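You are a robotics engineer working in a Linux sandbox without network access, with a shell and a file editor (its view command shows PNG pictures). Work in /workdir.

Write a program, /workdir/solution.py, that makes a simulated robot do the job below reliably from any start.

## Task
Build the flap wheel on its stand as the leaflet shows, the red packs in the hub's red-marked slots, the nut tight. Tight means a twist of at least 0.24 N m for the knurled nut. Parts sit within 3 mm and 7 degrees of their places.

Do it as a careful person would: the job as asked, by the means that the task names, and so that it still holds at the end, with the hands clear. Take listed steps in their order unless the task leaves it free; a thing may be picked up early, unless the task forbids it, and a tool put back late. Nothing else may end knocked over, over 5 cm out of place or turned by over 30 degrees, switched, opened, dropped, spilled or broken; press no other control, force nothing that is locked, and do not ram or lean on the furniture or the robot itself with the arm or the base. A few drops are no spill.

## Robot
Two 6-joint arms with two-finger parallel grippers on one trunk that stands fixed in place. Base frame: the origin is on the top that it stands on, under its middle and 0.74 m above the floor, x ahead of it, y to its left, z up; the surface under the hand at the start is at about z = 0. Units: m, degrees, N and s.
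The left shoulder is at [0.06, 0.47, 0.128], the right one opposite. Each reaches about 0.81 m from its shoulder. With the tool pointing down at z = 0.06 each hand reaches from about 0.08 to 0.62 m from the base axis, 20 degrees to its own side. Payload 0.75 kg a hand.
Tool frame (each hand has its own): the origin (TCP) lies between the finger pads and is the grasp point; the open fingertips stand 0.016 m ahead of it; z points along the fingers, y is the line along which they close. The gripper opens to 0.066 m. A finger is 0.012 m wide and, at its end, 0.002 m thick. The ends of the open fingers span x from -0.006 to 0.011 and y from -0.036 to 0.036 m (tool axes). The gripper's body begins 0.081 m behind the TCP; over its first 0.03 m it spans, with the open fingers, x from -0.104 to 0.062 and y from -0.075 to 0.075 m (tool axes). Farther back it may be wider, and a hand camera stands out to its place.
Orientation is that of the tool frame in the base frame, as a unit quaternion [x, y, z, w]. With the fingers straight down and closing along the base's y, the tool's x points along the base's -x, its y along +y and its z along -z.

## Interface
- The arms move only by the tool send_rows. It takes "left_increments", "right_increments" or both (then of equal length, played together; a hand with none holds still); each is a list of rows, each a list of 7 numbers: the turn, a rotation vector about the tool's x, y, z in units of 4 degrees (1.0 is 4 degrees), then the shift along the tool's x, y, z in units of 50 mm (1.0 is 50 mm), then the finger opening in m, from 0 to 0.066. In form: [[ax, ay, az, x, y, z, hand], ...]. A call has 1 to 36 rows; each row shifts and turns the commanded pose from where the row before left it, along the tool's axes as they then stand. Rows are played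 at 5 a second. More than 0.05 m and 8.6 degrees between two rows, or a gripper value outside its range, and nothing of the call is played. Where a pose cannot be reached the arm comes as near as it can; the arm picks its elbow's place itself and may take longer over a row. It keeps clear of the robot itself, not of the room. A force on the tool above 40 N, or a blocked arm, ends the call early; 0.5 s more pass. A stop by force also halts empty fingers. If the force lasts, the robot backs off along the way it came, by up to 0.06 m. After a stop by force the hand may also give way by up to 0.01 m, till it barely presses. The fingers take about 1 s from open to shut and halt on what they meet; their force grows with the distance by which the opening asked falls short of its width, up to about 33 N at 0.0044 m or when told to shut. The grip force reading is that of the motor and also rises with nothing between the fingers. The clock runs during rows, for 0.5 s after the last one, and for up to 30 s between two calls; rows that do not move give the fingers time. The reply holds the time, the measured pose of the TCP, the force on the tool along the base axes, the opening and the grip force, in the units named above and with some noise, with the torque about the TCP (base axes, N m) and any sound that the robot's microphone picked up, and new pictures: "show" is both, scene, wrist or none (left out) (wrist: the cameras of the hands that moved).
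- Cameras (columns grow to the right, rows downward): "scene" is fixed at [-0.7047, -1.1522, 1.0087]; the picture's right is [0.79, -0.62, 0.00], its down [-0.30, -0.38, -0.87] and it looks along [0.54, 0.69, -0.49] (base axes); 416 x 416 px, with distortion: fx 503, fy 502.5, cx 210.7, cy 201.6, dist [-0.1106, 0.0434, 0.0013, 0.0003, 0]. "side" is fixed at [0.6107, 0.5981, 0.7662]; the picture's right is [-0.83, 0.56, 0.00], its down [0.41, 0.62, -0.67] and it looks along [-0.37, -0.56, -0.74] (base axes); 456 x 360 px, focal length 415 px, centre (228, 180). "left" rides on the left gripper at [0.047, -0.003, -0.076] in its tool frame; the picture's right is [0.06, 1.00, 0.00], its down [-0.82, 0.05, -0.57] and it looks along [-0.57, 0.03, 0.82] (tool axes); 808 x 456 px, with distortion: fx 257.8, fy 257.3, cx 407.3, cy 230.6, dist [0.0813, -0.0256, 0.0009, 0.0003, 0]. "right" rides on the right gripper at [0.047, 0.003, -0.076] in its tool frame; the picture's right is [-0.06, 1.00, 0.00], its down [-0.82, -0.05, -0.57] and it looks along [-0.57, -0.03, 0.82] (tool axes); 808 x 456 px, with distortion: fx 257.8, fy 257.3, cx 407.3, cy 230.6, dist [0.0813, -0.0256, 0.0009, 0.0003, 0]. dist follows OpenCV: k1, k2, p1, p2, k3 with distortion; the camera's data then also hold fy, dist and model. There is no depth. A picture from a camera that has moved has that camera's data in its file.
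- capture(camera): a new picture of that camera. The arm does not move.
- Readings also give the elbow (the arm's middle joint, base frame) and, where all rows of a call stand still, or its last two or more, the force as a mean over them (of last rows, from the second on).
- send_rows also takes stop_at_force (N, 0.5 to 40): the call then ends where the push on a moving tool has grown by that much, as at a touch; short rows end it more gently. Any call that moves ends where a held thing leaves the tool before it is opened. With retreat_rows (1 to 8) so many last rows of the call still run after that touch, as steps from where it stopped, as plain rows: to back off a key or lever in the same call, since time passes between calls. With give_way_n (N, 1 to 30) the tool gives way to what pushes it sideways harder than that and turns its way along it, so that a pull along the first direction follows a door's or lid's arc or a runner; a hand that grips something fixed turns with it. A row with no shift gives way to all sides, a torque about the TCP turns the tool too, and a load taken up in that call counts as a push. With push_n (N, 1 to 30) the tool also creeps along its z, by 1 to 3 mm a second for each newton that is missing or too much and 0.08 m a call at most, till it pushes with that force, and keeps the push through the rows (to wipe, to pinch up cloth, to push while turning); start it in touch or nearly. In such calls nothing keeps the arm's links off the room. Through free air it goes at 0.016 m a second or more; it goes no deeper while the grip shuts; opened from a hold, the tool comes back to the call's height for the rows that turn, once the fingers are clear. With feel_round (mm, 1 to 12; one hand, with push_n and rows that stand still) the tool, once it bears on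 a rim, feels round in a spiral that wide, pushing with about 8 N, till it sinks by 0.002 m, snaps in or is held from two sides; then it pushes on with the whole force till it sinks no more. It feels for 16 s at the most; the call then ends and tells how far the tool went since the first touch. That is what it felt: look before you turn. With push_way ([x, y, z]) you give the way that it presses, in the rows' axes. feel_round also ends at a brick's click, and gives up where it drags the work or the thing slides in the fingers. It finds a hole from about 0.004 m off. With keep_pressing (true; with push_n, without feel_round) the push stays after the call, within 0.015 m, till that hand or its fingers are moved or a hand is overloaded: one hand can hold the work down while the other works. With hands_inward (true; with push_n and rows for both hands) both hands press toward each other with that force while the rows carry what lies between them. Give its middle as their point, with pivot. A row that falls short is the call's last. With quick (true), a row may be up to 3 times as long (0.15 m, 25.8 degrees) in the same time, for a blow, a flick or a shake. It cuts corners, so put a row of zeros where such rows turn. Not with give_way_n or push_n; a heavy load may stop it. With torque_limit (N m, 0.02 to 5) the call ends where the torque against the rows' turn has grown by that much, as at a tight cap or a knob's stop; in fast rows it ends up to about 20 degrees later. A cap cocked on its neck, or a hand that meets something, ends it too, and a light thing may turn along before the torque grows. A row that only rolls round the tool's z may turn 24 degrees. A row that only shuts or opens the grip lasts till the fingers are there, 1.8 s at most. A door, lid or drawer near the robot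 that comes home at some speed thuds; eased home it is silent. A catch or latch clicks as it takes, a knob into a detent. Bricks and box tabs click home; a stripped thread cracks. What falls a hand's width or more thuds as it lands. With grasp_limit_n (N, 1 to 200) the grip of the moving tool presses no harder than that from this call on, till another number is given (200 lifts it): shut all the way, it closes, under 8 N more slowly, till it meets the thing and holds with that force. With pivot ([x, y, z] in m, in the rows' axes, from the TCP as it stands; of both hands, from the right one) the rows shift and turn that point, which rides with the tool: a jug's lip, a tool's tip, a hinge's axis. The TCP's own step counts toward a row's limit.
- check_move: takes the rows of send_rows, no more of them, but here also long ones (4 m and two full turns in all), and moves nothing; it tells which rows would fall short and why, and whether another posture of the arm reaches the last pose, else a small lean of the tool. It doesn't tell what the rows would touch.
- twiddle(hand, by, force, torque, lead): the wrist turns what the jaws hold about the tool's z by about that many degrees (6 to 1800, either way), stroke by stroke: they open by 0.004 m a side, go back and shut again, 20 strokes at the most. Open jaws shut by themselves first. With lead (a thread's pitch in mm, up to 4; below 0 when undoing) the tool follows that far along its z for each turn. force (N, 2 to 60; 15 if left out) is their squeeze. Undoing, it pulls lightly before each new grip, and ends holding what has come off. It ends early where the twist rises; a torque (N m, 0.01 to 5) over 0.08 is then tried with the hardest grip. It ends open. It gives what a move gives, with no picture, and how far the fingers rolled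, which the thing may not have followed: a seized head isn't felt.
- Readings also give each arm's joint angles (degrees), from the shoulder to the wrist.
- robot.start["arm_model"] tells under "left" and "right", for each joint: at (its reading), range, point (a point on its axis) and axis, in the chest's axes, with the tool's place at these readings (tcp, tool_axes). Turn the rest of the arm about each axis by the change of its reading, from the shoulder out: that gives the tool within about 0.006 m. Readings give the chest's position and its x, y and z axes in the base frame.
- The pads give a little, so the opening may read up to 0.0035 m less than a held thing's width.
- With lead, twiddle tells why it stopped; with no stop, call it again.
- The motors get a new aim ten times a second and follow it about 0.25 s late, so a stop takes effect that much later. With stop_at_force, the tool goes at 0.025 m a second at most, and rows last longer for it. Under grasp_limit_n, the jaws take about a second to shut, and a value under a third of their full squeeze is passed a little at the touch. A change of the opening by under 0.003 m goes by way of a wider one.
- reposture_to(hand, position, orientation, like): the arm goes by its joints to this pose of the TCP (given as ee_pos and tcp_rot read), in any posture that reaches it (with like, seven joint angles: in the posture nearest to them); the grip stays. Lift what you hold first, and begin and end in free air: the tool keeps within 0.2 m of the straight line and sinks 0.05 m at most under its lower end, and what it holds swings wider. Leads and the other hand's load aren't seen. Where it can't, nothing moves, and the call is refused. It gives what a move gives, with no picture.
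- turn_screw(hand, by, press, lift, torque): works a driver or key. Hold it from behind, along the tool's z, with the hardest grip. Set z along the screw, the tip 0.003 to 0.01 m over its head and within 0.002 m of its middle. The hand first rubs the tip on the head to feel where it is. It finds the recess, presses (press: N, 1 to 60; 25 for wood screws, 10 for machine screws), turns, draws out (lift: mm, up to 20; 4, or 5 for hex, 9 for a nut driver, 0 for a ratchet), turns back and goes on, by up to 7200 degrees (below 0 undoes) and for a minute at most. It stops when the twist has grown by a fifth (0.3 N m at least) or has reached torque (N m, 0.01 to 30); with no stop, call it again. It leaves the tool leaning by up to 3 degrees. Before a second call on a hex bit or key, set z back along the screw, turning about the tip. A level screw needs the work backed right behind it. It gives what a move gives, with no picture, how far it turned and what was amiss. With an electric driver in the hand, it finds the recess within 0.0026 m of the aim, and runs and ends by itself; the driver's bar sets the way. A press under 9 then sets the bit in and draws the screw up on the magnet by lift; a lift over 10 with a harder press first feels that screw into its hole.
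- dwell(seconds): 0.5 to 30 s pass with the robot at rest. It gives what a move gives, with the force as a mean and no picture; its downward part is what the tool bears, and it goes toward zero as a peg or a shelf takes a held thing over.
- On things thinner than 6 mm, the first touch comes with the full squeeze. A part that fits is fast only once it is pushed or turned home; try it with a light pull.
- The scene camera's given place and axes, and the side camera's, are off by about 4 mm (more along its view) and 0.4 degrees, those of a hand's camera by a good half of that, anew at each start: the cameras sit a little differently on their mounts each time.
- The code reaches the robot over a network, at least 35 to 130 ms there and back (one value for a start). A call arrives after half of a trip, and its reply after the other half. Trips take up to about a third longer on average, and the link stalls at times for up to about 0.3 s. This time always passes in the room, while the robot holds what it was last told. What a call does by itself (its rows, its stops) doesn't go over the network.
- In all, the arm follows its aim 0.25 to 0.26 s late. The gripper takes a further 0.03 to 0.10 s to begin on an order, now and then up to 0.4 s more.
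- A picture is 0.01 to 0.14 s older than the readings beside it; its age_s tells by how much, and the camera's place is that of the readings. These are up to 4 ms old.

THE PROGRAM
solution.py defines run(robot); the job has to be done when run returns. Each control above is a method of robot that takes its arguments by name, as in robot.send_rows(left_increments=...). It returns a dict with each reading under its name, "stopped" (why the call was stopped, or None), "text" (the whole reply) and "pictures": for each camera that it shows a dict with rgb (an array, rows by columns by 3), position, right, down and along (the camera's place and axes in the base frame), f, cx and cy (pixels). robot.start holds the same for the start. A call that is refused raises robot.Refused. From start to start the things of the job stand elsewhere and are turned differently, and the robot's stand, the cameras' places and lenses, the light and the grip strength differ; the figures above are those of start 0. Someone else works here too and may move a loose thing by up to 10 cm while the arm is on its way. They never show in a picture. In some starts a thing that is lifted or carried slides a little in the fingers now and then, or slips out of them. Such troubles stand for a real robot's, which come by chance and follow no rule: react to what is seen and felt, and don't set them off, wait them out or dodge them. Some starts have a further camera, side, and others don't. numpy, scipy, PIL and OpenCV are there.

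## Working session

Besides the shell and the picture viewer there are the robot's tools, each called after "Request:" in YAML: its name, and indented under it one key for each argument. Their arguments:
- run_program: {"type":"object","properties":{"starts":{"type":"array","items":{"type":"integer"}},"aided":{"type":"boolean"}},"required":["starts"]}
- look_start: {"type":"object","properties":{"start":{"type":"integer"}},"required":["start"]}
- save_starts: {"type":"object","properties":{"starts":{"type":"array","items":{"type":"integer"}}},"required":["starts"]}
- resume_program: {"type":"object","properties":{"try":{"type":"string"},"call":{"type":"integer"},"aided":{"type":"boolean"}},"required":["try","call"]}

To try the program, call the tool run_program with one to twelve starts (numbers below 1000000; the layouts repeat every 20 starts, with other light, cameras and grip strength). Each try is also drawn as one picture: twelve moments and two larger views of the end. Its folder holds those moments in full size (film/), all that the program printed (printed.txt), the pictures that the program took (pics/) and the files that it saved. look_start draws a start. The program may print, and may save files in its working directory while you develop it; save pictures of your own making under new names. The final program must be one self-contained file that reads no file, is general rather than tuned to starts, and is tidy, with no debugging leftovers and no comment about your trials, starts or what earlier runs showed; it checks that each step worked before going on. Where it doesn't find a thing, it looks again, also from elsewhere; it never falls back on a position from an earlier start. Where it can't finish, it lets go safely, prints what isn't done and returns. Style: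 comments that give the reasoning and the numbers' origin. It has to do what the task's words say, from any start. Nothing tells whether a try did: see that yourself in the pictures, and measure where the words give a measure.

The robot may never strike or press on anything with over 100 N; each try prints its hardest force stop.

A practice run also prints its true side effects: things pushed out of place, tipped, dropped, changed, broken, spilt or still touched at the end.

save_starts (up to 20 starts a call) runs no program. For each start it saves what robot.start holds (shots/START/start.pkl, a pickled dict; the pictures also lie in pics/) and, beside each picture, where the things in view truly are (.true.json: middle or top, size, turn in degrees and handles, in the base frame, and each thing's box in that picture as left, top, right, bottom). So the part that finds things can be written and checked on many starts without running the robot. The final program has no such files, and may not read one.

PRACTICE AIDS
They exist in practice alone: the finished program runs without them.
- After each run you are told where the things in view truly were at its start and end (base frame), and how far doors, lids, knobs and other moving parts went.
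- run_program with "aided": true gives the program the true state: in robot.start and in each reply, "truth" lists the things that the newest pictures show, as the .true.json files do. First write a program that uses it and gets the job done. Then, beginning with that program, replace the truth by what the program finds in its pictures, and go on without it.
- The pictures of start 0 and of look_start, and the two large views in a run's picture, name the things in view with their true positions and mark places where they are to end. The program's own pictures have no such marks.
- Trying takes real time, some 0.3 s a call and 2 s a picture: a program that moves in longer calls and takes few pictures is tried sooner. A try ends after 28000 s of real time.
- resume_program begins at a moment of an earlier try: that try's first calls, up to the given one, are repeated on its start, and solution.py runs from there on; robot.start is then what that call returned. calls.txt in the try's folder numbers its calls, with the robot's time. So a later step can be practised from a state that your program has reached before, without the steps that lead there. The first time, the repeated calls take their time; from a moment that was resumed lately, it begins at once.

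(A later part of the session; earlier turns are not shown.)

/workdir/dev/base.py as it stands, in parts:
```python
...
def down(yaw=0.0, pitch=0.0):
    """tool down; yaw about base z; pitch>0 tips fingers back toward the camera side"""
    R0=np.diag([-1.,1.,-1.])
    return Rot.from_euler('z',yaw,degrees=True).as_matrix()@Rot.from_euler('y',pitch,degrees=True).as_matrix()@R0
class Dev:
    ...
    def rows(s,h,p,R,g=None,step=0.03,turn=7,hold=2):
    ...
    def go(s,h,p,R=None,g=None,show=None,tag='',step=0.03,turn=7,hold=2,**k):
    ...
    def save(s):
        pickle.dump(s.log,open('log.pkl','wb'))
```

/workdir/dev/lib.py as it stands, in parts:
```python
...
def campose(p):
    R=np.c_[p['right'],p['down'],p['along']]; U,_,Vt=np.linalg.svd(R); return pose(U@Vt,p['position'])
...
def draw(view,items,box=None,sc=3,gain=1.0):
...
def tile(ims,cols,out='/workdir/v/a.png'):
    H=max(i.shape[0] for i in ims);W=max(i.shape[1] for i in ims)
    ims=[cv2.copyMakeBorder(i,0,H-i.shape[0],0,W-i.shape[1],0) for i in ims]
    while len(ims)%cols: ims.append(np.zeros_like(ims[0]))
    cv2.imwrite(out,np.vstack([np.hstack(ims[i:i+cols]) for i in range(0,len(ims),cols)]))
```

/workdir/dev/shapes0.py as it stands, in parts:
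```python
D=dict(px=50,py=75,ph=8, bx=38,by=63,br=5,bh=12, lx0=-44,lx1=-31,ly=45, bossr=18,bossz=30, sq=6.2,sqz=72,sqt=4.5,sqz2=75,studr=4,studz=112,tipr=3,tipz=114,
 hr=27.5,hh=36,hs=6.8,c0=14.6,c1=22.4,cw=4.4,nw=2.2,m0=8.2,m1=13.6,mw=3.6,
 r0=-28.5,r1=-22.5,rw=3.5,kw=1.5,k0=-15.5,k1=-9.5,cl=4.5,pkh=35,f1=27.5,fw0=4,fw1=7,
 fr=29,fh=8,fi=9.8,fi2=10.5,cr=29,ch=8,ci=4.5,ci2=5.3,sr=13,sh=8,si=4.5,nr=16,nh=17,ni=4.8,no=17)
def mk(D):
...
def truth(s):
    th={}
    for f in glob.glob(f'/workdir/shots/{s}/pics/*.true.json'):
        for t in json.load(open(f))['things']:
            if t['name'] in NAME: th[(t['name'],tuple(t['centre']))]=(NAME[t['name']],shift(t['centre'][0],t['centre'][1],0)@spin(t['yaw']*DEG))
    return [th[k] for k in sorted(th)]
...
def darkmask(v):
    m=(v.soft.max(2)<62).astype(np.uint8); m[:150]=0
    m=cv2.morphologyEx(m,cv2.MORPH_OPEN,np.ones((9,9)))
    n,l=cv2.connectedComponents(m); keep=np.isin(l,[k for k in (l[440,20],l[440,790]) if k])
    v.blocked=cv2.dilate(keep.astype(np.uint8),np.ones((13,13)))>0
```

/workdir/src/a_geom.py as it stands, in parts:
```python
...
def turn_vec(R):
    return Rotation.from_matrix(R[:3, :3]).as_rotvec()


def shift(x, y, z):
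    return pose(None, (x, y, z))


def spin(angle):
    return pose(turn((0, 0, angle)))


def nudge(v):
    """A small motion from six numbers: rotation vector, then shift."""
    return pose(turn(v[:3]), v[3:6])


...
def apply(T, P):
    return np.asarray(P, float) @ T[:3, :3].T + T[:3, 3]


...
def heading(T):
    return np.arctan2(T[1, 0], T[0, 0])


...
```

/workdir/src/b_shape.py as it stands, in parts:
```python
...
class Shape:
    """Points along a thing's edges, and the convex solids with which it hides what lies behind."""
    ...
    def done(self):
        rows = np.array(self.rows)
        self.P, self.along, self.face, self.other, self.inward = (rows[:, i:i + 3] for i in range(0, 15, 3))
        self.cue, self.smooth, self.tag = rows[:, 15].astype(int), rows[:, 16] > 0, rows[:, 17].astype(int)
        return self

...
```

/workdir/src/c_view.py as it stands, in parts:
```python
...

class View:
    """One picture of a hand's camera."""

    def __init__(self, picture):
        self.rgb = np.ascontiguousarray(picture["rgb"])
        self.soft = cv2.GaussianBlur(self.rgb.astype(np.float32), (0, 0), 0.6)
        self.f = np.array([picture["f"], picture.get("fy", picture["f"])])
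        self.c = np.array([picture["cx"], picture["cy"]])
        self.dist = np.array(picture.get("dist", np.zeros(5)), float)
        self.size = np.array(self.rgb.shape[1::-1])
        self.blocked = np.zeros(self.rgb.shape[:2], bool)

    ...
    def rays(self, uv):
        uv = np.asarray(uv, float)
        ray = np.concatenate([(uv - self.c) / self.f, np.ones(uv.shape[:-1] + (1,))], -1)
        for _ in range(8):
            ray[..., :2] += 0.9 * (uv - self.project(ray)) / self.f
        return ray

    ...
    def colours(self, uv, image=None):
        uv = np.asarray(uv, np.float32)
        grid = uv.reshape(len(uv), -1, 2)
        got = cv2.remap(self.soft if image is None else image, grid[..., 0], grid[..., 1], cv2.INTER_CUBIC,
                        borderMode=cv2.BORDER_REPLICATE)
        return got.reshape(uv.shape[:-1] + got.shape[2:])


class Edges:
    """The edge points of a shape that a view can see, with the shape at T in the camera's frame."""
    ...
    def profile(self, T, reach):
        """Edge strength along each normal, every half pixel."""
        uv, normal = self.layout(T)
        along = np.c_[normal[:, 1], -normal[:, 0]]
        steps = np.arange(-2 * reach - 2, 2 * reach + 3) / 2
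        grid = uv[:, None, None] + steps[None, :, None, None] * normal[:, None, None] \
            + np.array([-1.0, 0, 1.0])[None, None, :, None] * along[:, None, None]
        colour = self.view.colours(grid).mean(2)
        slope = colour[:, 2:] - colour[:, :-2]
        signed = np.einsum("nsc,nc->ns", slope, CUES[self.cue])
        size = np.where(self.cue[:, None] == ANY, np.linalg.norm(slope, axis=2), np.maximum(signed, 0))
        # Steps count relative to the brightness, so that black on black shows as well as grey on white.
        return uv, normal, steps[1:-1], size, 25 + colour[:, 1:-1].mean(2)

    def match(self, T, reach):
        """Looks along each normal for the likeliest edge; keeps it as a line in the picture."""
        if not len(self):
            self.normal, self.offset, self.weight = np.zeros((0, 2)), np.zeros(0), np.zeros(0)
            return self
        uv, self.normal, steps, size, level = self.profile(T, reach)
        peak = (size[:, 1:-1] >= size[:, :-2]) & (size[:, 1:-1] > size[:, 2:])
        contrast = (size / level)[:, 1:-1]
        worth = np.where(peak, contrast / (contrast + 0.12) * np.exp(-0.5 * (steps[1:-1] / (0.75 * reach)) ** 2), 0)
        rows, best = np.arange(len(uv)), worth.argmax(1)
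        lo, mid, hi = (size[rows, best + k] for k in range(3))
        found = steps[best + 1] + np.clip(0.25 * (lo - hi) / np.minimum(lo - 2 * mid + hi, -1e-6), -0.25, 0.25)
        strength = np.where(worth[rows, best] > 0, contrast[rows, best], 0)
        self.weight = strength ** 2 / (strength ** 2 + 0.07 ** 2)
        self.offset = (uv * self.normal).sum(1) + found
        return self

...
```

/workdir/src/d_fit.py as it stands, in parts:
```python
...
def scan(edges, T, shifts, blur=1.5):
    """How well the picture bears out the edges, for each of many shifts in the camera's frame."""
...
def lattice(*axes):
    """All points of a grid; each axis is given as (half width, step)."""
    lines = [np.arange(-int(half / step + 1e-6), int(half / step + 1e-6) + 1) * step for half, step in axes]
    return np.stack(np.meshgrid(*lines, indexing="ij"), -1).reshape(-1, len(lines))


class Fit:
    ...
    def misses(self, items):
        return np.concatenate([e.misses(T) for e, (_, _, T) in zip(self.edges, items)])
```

View /workdir/v/a.png

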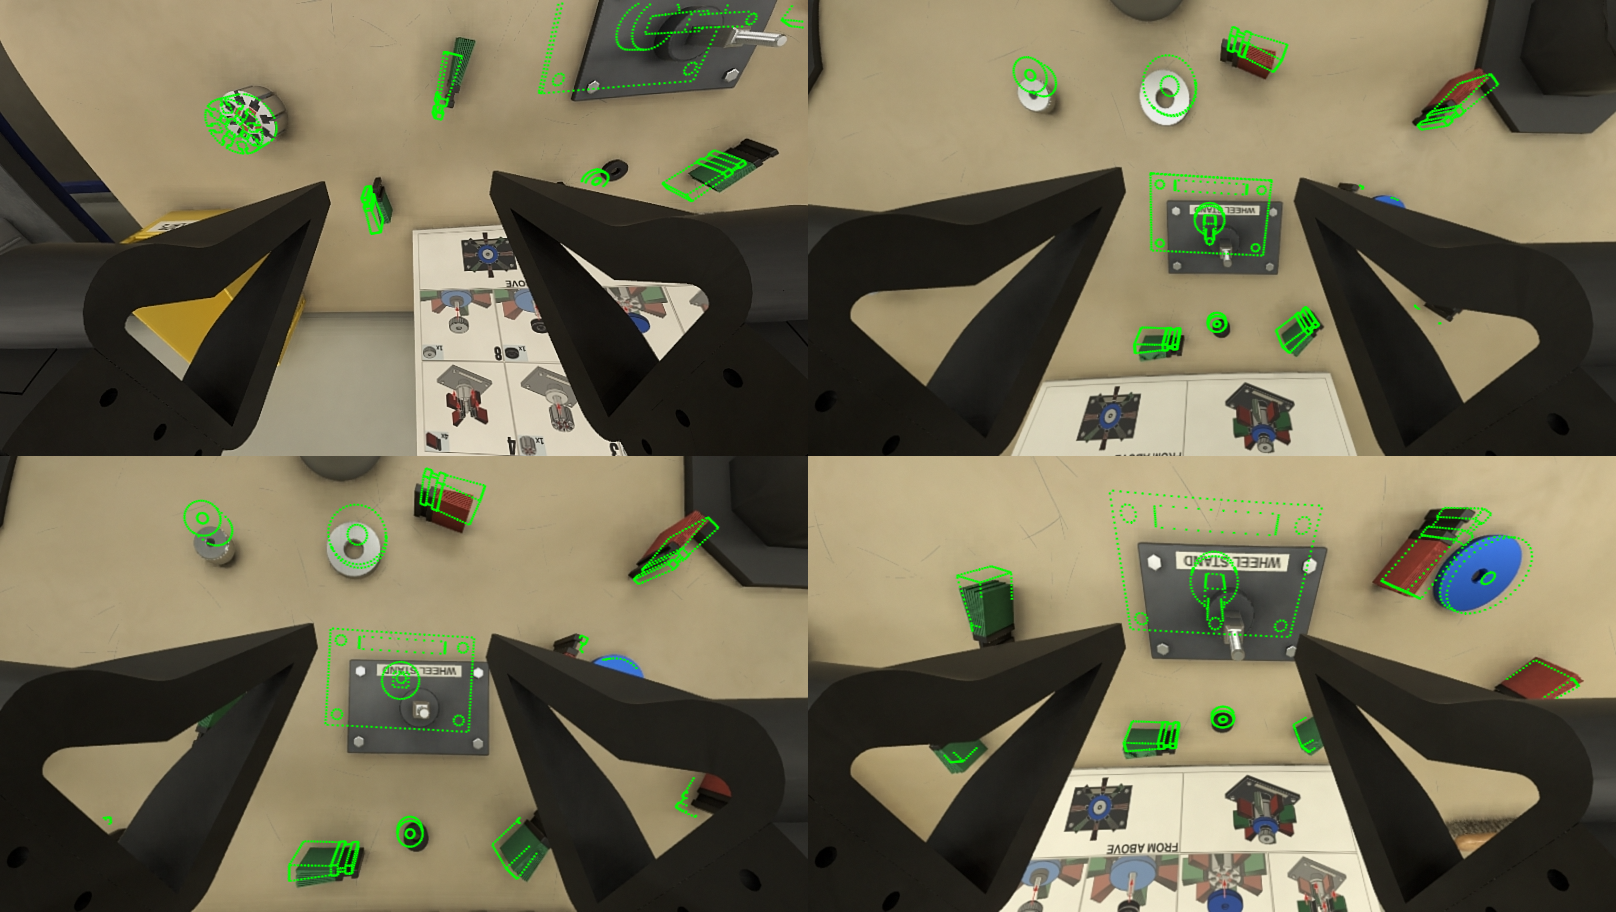

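```bash
cd /workdir; cat > dev/reg.py <<'EOF'
def merged(S,objs):
    m=Shape(1); rows=[]
    for n,T in objs:
        s=S[n]; R=T[:3,:3]
        rows.append(np.c_[apply(T,s.P),s.along@R.T,s.face@R.T,s.other@R.T,s.inward@R.T,s.cue,s.smooth,s.tag])
        for A,b in s.solids: A2=A@R.T; m.solids.append((A2,b+A2@T[:3,3]))
    m.rows=np.vstack(rows); return m.done()
def register(v,C,world,wide=True,top=4):
    T0=inv(C); e=Edges(v,world,T0)
    if len(e)<30: return C,0
    c=np.median(apply(T0,e.P),0); out=[]
    for rz in np.arange(-6,6.1,2) if wide else (0,):
      for rx in (-4,0,4) if wide else (0,):
        for ry in (-4,0,4) if wide else (0,):
            T=shift(*c)@nudge([rx*DEG,ry*DEG,rz*DEG,0,0,0])@shift(*-c)@T0
            k=c[2]; g=lattice((.13*k,.013*k),(.13*k,.013*k),(.012,.012)); sc=scan(e,T,g,2.5); out.append((sc.max(),shift(*g[sc.argmax()])@T))
    out.sort(key=lambda a:-a[0]); best=None
    for sc,T in out[:top]:
        f=Fit(lambda x:[(v,world,shift(*c)@nudge(x)@shift(*-c)@T)],[4*DEG]*3+[.01]*3,(10,7,5,3,2))
        if best is None or f.quality[0]>best.quality[0]: best=f
    return inv(best.poses[0]),best.quality[0]
EOF
cat > dev/bund.py <<'EOF'
exec(open('/workdir/dev/lib.py').read()); exec(open('/workdir/dev/shapes0.py').read()); exec(open('/workdir/dev/reg.py').read())
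log=pickle.load(open('/workdir/runs/002_start0/log.pkl','rb'))
S=mk(D); objs=truth(0); W=merged(S,objs)
V=[]
for i,(n,k,r) in enumerate(log):
    for h in HANDS:
        if h in r.get('pictures',{}):
            v=View(r['pictures'][h]); darkmask(v); C0=campose(r['pictures'][h])
            C,q=register(v,C0,W); V.append((i,h,v,C,C0)); print(i,h,round(q,2),turn_vec(C@inv(C0))/DEG,(C-C0)[:3,3]*1e3)
pickle.dump([(i,h,C,C0) for i,h,v,C,C0 in V],open('/workdir/dev/reg0.pkl','wb'))
i,h,v,C,C0=V[3]
for uv in ((350,204),(489,207),(488,298),(347,295)):
    r=C[:3,:3]@v.rays(np.array(uv,float)); print(C[:3,3]+r*(0.008-C[2,3])/r[2])
EOF
time python3 dev/bund.py
```

```text
0 left 0.41 [ 0.6179  2.9601 -2.0419] [10.1051  3.3997  4.4892]
0 right 0.67 [-2.5701 -2.1675 -1.1151] [-2.1398  3.3164 -0.4655]
5 left 0.55 [-1.3737  2.3145 -2.6045] [ 6.3003 12.2192  5.6382]
6 left 0.49 [-2.1579  2.3324 -2.2575] [ 7.157  10.4238  5.7877]
7 left 0.53 [-0.104   2.4247 -1.5827] [4.6004 6.9641 4.7242]
8 left 0.5 [ 0.088   2.4074 -1.2807] [4.6401 7.473  5.2057]
9 left 0.49 [ 1.0508  1.8902 -0.505 ] [3.9608 6.4225 3.1358]
11 left 0.54 [-1.1748  0.8545 -1.3026] [1.0326 3.0054 1.997 ]
12 left 0.41 [-1.2531  2.4256 -1.3074] [7.2795 1.9515 0.6668]
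13 left 0.42 [-1.7886  3.2703 -0.5343] [7.3346 2.605  1.3192]
14 left 0.55 [-2.0116  2.5103 -0.2463] [ 5.7571  5.1034 -3.5412]
15 left 0.48 [-0.8722  2.4631 -0.8981] [3.8031 5.0643 4.2048]
16 left 0.54 [-0.9326  2.7243 -1.9103] [5.1775 6.0072 5.3221]
17 right 0.83 [-2.769  -0.9608  0.2392] [-1.6164 -0.1044  0.5861]
18 right 0.86 [-3.8705 -0.131   0.7961] [0.746  1.4042 1.8127]
19 right 0.76 [-2.4474 -0.7341  0.551 ] [-1.2253 -0.7109  1.1705]
21 right 0.56 [-1.4288 -2.9106  0.4035] [-0.8966  0.1005 -1.5748]
22 right 0.44 [-1.6501 -3.2918  1.0877] [-0.8358 -0.6758 -6.4424]
23 right 0.39 [-1.3435 -3.7658  0.1181] [-5.5906  1.3992 -7.0715]
25 right 0.58 [-1.3772 -2.3183 -1.8696] [-4.4227  4.9609 -1.4461]
[0.2465 0.0161 0.008 ]
[0.2475 0.1654 0.008 ]
[0.344  0.1645 0.008 ]
[0.3437 0.0155 0.008 ]
real	0m49.680s
user	0m45.175s
sys	0m4.740s
```

```bash
cd /workdir; cat > dev/bund2.py <<'EOF'
exec(open('/workdir/dev/lib.py').read()); exec(open('/workdir/dev/shapes0.py').read()); exec(open('/workdir/dev/reg.py').read())
log=pickle.load(open('/workdir/runs/002_start0/log.pkl','rb'))
objs=truth(0)+[('stand',shift(.2955,.0904,0)@spin(-0.5*DEG))]
V=[]
for i,h,C,C0 in pickle.load(open('/workdir/dev/reg0.pkl','rb')):
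    v=View(log[i][2]['pictures'][h]); darkmask(v); V.append((i,h,v,C,C0))
if os.path.exists('/workdir/dev/dims.pkl'):
    D2,Cs,objs2=pickle.load(open('/workdir/dev/dims.pkl','rb')); D.update(D2); objs=objs2
    V=[(i,h,v,Cs[k],C0) for k,(i,h,v,C,C0) in enumerate(V)]
for a in sys.argv[2:]: k,x=a.split('='); D[k]=float(x)
keys=[k for k in D if k not in ('hh','pkh','fh','ch','sh','nh','fi2','ci2','no','sqt','sqz2')]
O0=truth(0)+[objs[-1]]
nk,nv,no=len(keys),len(V),len(objs)
for reach in eval(sys.argv[1]):
    S=mk(D); dS={}
    for k in keys:
        S2=mk({**D,k:D[k]+.01}); 
        for n in S:
            d=(S2[n].P-S[n].P)*100
            if np.abs(d).max()>1e-9: dS[k,n]=d
    Js=[];rs=[];ws=[];EE=[]
    for a,(i,h,v,C,C0) in enumerate(V):
        Ts=[inv(C)@T for n,T in objs]; EE.append([])
        for b,(n,T) in enumerate(objs):
            e=Edges(v,S[n],Ts[b],[(S[m],Ts[c]) for c,(m,_) in enumerate(objs) if c!=b and np.linalg.norm(objs[c][1][:3,3]-T[:3,3])<.15])
            if len(e)<5: continue
            e.match(Ts[b],reach); r=e.misses(Ts[b]); J=np.zeros((len(e),nk+6*nv+3*no)); EE[-1].append((e,Ts[b]))
            for j in range(6): J[:,nk+6*a+j]=(e.misses(inv(nudge(np.eye(6)[j]*1e-5))@Ts[b])-r)*1e5*1e-3
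            for j,q in enumerate((2,3,4)): J[:,nk+6*nv+3*b+j]=(e.misses(Ts[b]@nudge(np.eye(6)[q]*1e-5))-r)*1e5*1e-3
            P=e.P
            for j,k in enumerate(keys):
                if (k,n) in dS: e.P=P+dS[k,n][e.index]*.01; J[:,j]=(e.misses(Ts[b])-r)*100
            e.P=P; Js.append(J);rs.append(r);ws.append(e.weight)
    J=np.vstack(Js);r=np.concatenate(rs);w0=np.concatenate(ws)
    sig=np.r_[np.full(nk,1.0),np.tile([30,30,30,10,10,10],nv),np.tile([6,.3,.3],no-1),[50,10,10]]
    x0=np.r_[np.zeros(nk+6*nv),np.concatenate([gap(A[1],B[1])[2:5]*1e3 for A,B in zip(O0,objs)])]
    st=np.zeros(len(sig))
    for sc in np.array([.8,.5,.35,.3])*reach:
        w=w0/(1+((r+J@st)/sc)**2)**2/.5**2; N=J.T@(J*w[:,None])+np.diag(1/sig**2); st=-np.linalg.solve(N,J.T@(w*r)+x0/sig**2)
    for j,k in enumerate(keys): D[k]+=st[j]
    V=[(i,h,v,C@nudge(st[nk+6*a:nk+6*a+6]*1e-3),C0) for a,(i,h,v,C,C0) in enumerate(V)]
    objs=[(n,T@nudge(np.r_[0,0,st[nk+6*nv+3*b:nk+6*nv+3*b+3]*1e-3,0])) for b,(n,T) in enumerate(objs)]
sd=np.sqrt(np.diag(np.linalg.inv(N)))
print(' '.join(f'{k}={D[k]:.2f}({sd[j]:.2f})' for j,k in enumerate(keys))); print(objs[-1][1][:2,3],heading(objs[-1][1])/DEG)
pickle.dump((D,[v[3] for v in V],objs),open('/workdir/dev/dims.pkl','wb'))
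ix={(i,h):a for a,(i,h,*_) in enumerate(V)}
def g(i,h,b,sc=2.5): a=ix[i,h]; return draw(V[a][2],EE[a],b,sc,1.5)
tile([g(9,'left',(300,130,560,350),2),g(7,'left',(310,70,530,220),2.4),g(0,'right',(560,0,808,130),2.1),g(13,'left',(350,140,470,290),3.5),g(14,'left',(325,130,485,230),3.3),g(18,'right',(350,150,500,300),3.5)],3)
EOF
rm -f dev/dims.pkl; time python3 dev/bund2.py "(6,6,5,5,4,4,3,3,2,2,2,1.5)"
```

```text
px=49.82(0.03) py=74.74(0.04) ph=9.26(0.05) bx=37.02(0.05) by=62.16(0.05) br=4.97(0.03) bh=13.19(0.07) lx0=-44.90(0.06) lx1=-32.55(0.07) ly=45.37(0.05) bossr=19.64(0.03) bossz=28.78(0.10) sq=6.48(0.03) sqz=72.90(0.13) studr=3.82(0.04) studz=112.00(1.00) tipr=2.80(0.12) tipz=116.29(0.14) hr=27.70(0.04) hs=6.94(0.03) c0=14.58(0.04) c1=22.46(0.04) cw=4.55(0.02) nw=2.18(0.02) m0=8.54(0.04) m1=13.77(0.05) mw=3.96(0.03) r0=-28.14(0.11) r1=-22.09(0.11) rw=3.69(0.02) kw=1.45(0.03) k0=-13.87(0.11) k1=-7.60(0.11) cl=4.84(0.02) f1=27.87(0.11) fw0=4.62(0.03) fw1=7.45(0.03) fr=28.60(0.03) fi=10.92(0.03) cr=28.63(0.03) ci=5.67(0.03) sr=12.67(0.03) si=4.36(0.07) nr=15.90(0.03) ni=4.39(0.05)
[0.2949 0.0899] 0.002480812247972053
real	0m50.126s
user	0m52.153s
sys	0m0.274s
```

View /workdir/v/a.png

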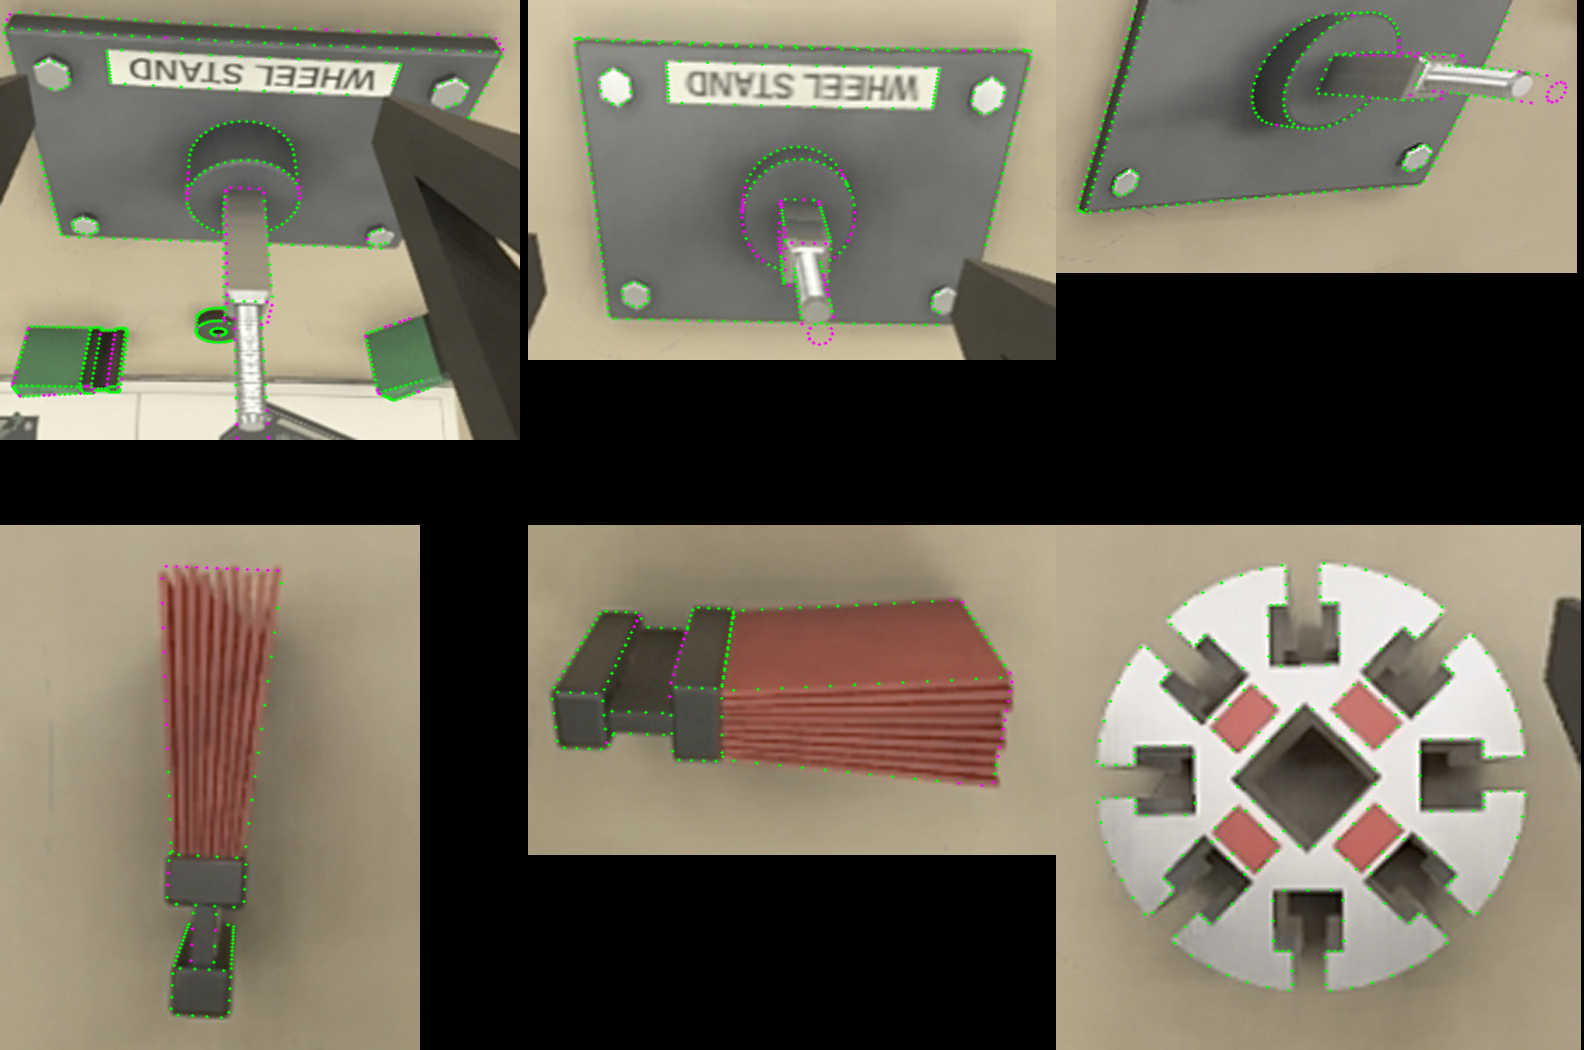

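```bash
cd /workdir; sed -i 's/^print(. .\.join(f/print("med",np.median(np.abs(r+J@st)[w0>.7]),np.mean(np.abs(r+J@st)[w0>.7]<.3));print(" ".join(f/' dev/bund2.py; sed -i 's/^tile(/if 0: tile(/' dev/bund2.py
python3 dev/bund2.py "(4,4,3,3,2,2,1.5)" tipz=107 studz=105.5 sqz=69.5 tipr=3; cp dev/dims.pkl dev/dims_a.pkl
python3 - <<'EOF'
s=open('/workdir/src/c_view.py').read()
s=s.replace("self.soft = cv2.GaussianBlur(self.rgb.astype(np.float32), (0, 0), 0.6)","self.soft = cv2.GaussianBlur(self.rgb.astype(np.float32), (0, 0), 0.6)\n        self.light = cv2.GaussianBlur((self.rgb.astype(np.float32) / 255) ** GAMMA, (0, 0), 0.6)")
s=s.replace("class View:","GAMMA = float(os.environ.get('GAMMA', 2.2))\n\n\nclass View:")
s=s.replace("""        colour = self.view.colours(grid).mean(2)
        slope = colour[:, 2:] - colour[:, :-2]
""","""        light = np.maximum(self.view.colours(grid, self.view.light).mean(2), 1e-5)
        colour = 255 * light ** (1 / GAMMA)
        slope = (light[:, 2:] - light[:, :-2])
        g = np.linalg.norm(colour[:, 2:] - colour[:, :-2], axis=2) / np.maximum(np.linalg.norm(slope, axis=2), 1e-9)
""")
s=s.replace("return uv, normal, steps[1:-1], size, 25 + colour[:, 1:-1].mean(2)","return uv, normal, steps[1:-1], size, (25 + colour[:, 1:-1].mean(2)) / g")
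s=s.replace("lo - 2 * mid + hi, -1e-6)","lo - 2 * mid + hi, -1e-9)")
open('/workdir/src/c_view.py','w').write(s)
EOF
for g in 1.5 2.2; do GAMMA=$g python3 dev/bund2.py "(2,2,2,1.5)"; done
```

```text
med 0.18470593743635916 0.6515964240102171
px=49.82(0.03) py=74.74(0.04) ph=9.29(0.05) bx=37.02(0.05) by=62.16(0.05) br=4.97(0.03) bh=13.21(0.07) lx0=-44.92(0.06) lx1=-32.56(0.07) ly=45.36(0.05) bossr=19.65(0.03) bossz=28.83(0.10) sq=6.50(0.03) sqz=69.56(0.11) studr=3.84(0.04) studz=105.50(1.00) tipr=3.06(1.00) tipz=104.65(1.00) hr=27.70(0.04) hs=6.94(0.03) c0=14.58(0.04) c1=22.46(0.04) cw=4.55(0.02) nw=2.18(0.02) m0=8.54(0.04) m1=13.77(0.05) mw=3.96(0.03) r0=-28.13(0.11) r1=-22.09(0.11) rw=3.69(0.02) kw=1.45(0.03) k0=-13.86(0.11) k1=-7.60(0.11) cl=4.84(0.02) f1=27.87(0.11) fw0=4.62(0.03) fw1=7.46(0.03) fr=28.60(0.03) fi=10.92(0.04) cr=28.64(0.03) ci=5.68(0.03) sr=12.68(0.03) si=4.37(0.07) nr=15.90(0.03) ni=4.42(0.05)
[0.2949 0.0899] 0.005091640460405829
med 0.17304182717148892 0.6658589355257464
px=49.80(0.03) py=74.70(0.04) ph=9.40(0.06) bx=36.97(0.05) by=62.12(0.05) br=4.92(0.03) bh=13.24(0.07) lx0=-44.85(0.07) lx1=-32.62(0.07) ly=45.24(0.05) bossr=19.71(0.03) bossz=29.07(0.10) sq=6.50(0.03) sqz=69.58(0.11) studr=3.85(0.04) studz=105.50(1.00) tipr=3.06(1.00) tipz=104.65(1.00) hr=27.69(0.04) hs=6.98(0.03) c0=14.55(0.04) c1=22.49(0.04) cw=4.58(0.02) nw=2.20(0.02) m0=8.33(0.06) m1=14.07(0.05) mw=4.17(0.04) r0=-28.19(0.11) r1=-22.09(0.11) rw=3.76(0.02) kw=1.50(0.03) k0=-13.91(0.11) k1=-7.53(0.11) cl=4.91(0.02) f1=28.17(0.11) fw0=4.69(0.03) fw1=7.85(0.03) fr=28.57(0.03) fi=10.94(0.03) cr=28.69(0.03) ci=5.73(0.03) sr=12.77(0.03) si=4.45(0.07) nr=15.88(0.03) ni=4.56(0.04)
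[0.2949 0.0899] 0.00015061006599589017
med 0.18158455282738972 0.6524379510649534
px=49.80(0.03) py=74.70(0.04) ph=9.46(0.06) bx=36.93(0.05) by=62.10(0.05) br=4.85(0.04) bh=13.22(0.08) lx0=-44.79(0.07) lx1=-32.70(0.07) ly=45.12(0.05) bossr=19.78(0.03) bossz=29.25(0.10) sq=6.49(0.03) sqz=69.56(0.11) studr=3.83(0.04) studz=105.50(1.00) tipr=3.06(1.00) tipz=104.65(1.00) hr=27.69(0.04) hs=7.02(0.03) c0=14.54(0.04) c1=22.54(0.04) cw=4.62(0.02) nw=2.23(0.02) m0=8.03(0.06) m1=14.29(0.05) mw=4.47(0.04) r0=-28.26(0.11) r1=-22.08(0.11) rw=3.83(0.02) kw=1.58(0.03) k0=-13.95(0.11) k1=-7.44(0.11) cl=4.99(0.02) f1=28.56(0.12) fw0=4.68(0.04) fw1=8.05(0.04) fr=28.52(0.03) fi=10.96(0.03) cr=28.75(0.03) ci=5.78(0.03) sr=12.91(0.03) si=4.50(0.07) nr=15.88(0.03) ni=4.68(0.04)
[0.2949 0.0899] 0.0034572224220725954/workdir/src/c_view.py:102: RuntimeWarning: divide by zero encountered in divide
  return uv, normal, steps[1:-1], size, (25 + colour[:, 1:-1].mean(2)) / g
```

```bash
cd /workdir; python3 - <<'EOF'
s=open('/workdir/src/c_view.py').read()
s=s.replace("\n        self.light = cv2.GaussianBlur((self.rgb.astype(np.float32) / 255) ** GAMMA, (0, 0), 0.6)","")
s=s.replace("GAMMA = float(os.environ.get('GAMMA', 2.2))\n\n\n","")
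a=s.index("        light = np.maximum"); b=s.index("        signed =")
s=s[:a]+"""        colour = self.view.colours(grid).mean(2)
        slope = colour[:, 2:] - colour[:, :-2]
"""+s[b:]
s=s.replace("(25 + colour[:, 1:-1].mean(2)) / g","25 + colour[:, 1:-1].mean(2)")
open('/workdir/src/c_view.py','w').write(s)
EOF
cp dev/dims_a.pkl dev/dims.pkl; cat >> dev/bund2.py <<'EOF'
tile([g(9,'left',(390,250,460,350),5),g(8,'left',(385,280,455,360),5),g(7,'left',(390,150,460,220),5),g(0,'right',(720,10,808,70),5)],4)
EOF
python3 dev/bund2.py "(2,2,2,1.5)" tipz=105 studz=102.5 tipr=3.2 | grep -o 'sq=.*tipz=[0-9.()]*'
```

```text
sq=6.50(0.03) sqz=69.53(0.11) studr=3.86(0.04) studz=102.50(1.00) tipr=2.98(0.06) tipz=104.51(0.08)
```

View /workdir/v/a.png

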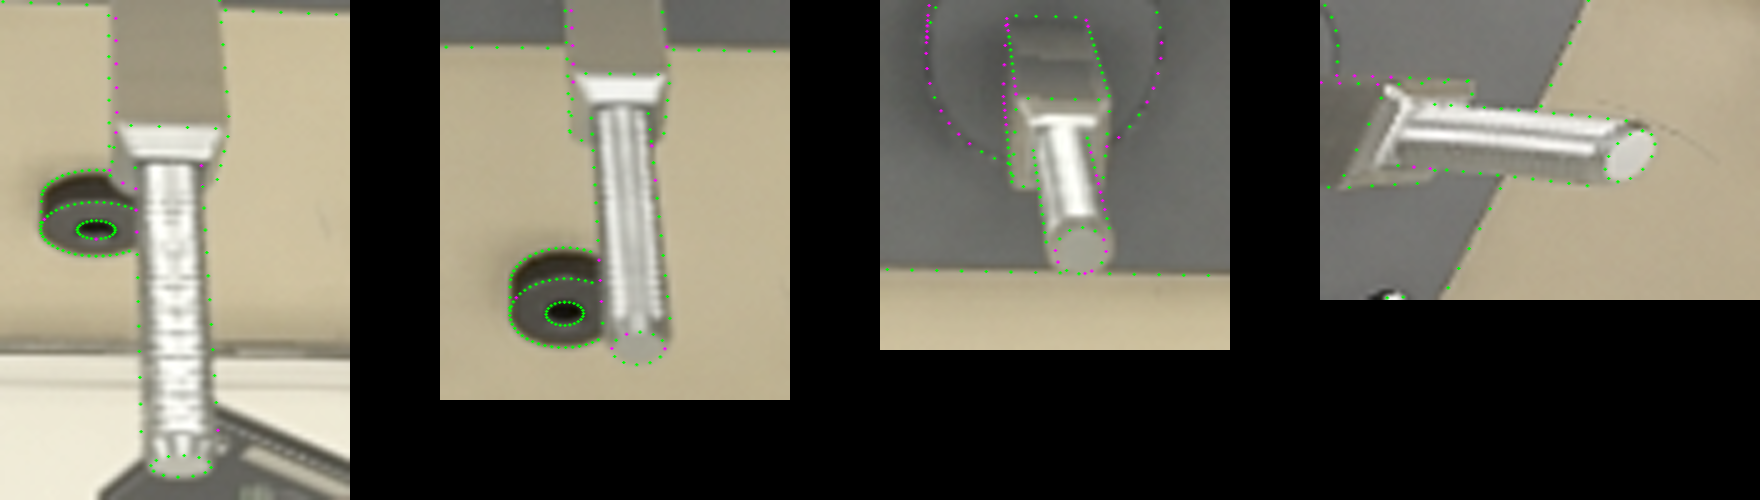

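```bash
cd /workdir; cat dev/base.py > solution.py; cat >> solution.py <<'EOF'
def run(robot):
    d=Dev(robot); d.rep=lambda *a:None
    rng=np.random.default_rng(1)
    try:
        for h,o,sg in (('left','right',1),('right','left',-1)):
            d.go(o,d.cmd[o][0]*[1,1,0]+[0,0,0.25]); d.go(o,[0.25,-sg*0.35,0.25],down(0))
            c=np.array([0.295,0.09,0.15])
            d.go(h,c+[0,0,.05],down(0))
            p=c.copy(); d.go(h,p,show='wrist')
            # staircase on each axis
            for ax in range(3):
                for s in [1]*5+[-1]*8+[1]*3:
                    p=p+np.eye(3)[ax]*s*(0.002 if ax<2 else 0.003); d.go(h,p,show='wrist',hold=3)
            # yaw sweep with pitch changes
            for yaw in list(range(0,sg*200,sg*45))+list(range(sg*135,-sg*100,-sg*45)):
                y=-yaw
                pp=c+Rot.from_euler('z',y,degrees=True).apply([0.01,0,0])+rng.normal(0,0.008,3)
                d.go(h,pp,down(y,rng.uniform(-5,20)),show='wrist',hold=3)
            d.go(h,c+[0,0,.08],down(0))
            for x,y in ((.15,.3),(.35,.35),(.4,.15),(.15,.1),(.15,-.05),(.38,-.08)):
                d.go(h,[x,sg*y,0.2],down(0,20),show='wrist',hold=3)
    finally:
        d.save()
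EOF
```

```text
(no output)
```

Request:
run_program:
  starts: [0]

```text
start 0: the program ran to its end; ended at 241 s after 140 calls; force stops 0; side effects: none; picture: runs/004_start0/film.png
truly, at the start (base frame, m): steel flange middle [0.126, 0.018, 0.004], turned -14.0 degrees; slotted hub middle [0.334, -0.337, 0.018], turned -46.0 degrees; red flap pack middle [0.248, 0.23, 0.018], turned -21.0 degrees; green flap pack middle [0.45, 0.007, 0.018], turned -86.0 degrees; red flap pack middle [0.367, 0.388, 0.018], turned 148.0 degrees; green flap pack middle [0.307, -0.111, 0.018], turned 165.0 degrees; red flap pack middle [0.089, 0.109, 0.018], turned 75.0 degrees; green flap pack middle [0.425, 0.201, 0.018], turned -40.0 degrees; red flap pack middle [0.131, 0.332, 0.018], turned 140.0 degrees; green flap pack middle [0.452, -0.208, 0.018], turned 8.0 degrees; blue cover plate middle [0.265, 0.293, 0.004], turned 179.0 degrees; black spacer middle [0.43, 0.089, 0.004], turned 3.0 degrees; knurled nut middle [0.13, -0.124, 0.009], turned 95.0 degrees; leaflet middle [0.602, 0.044, 0.133], turned -88.0 degrees
truly, at the end (base frame, m): steel flange middle [0.126, 0.018, 0.004], turned -14.0 degrees; slotted hub middle [0.334, -0.337, 0.018], turned -46.0 degrees; red flap pack middle [0.248, 0.23, 0.018], turned -21.0 degrees; green flap pack middle [0.45, 0.007, 0.018], turned -86.0 degrees; red flap pack middle [0.367, 0.388, 0.018], turned 148.0 degrees; green flap pack middle [0.307, -0.111, 0.018], turned 165.0 degrees; red flap pack middle [0.089, 0.109, 0.018], turned 75.0 degrees; green flap pack middle [0.425, 0.201, 0.018], turned -40.0 degrees; red flap pack middle [0.131, 0.332, 0.018], turned 140.0 degrees;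 green flap pack middle [0.452, -0.208, 0.018], turned 8.0 degrees; blue cover plate middle [0.265, 0.293, 0.004], turned 179.0 degrees; black spacer middle [0.43, 0.089, 0.004], turned 3.0 degrees; knurled nut middle [0.13, -0.124, 0.009], turned 95.0 degrees; leaflet middle [0.602, 0.044, 0.133], turned -88.0 degrees
```

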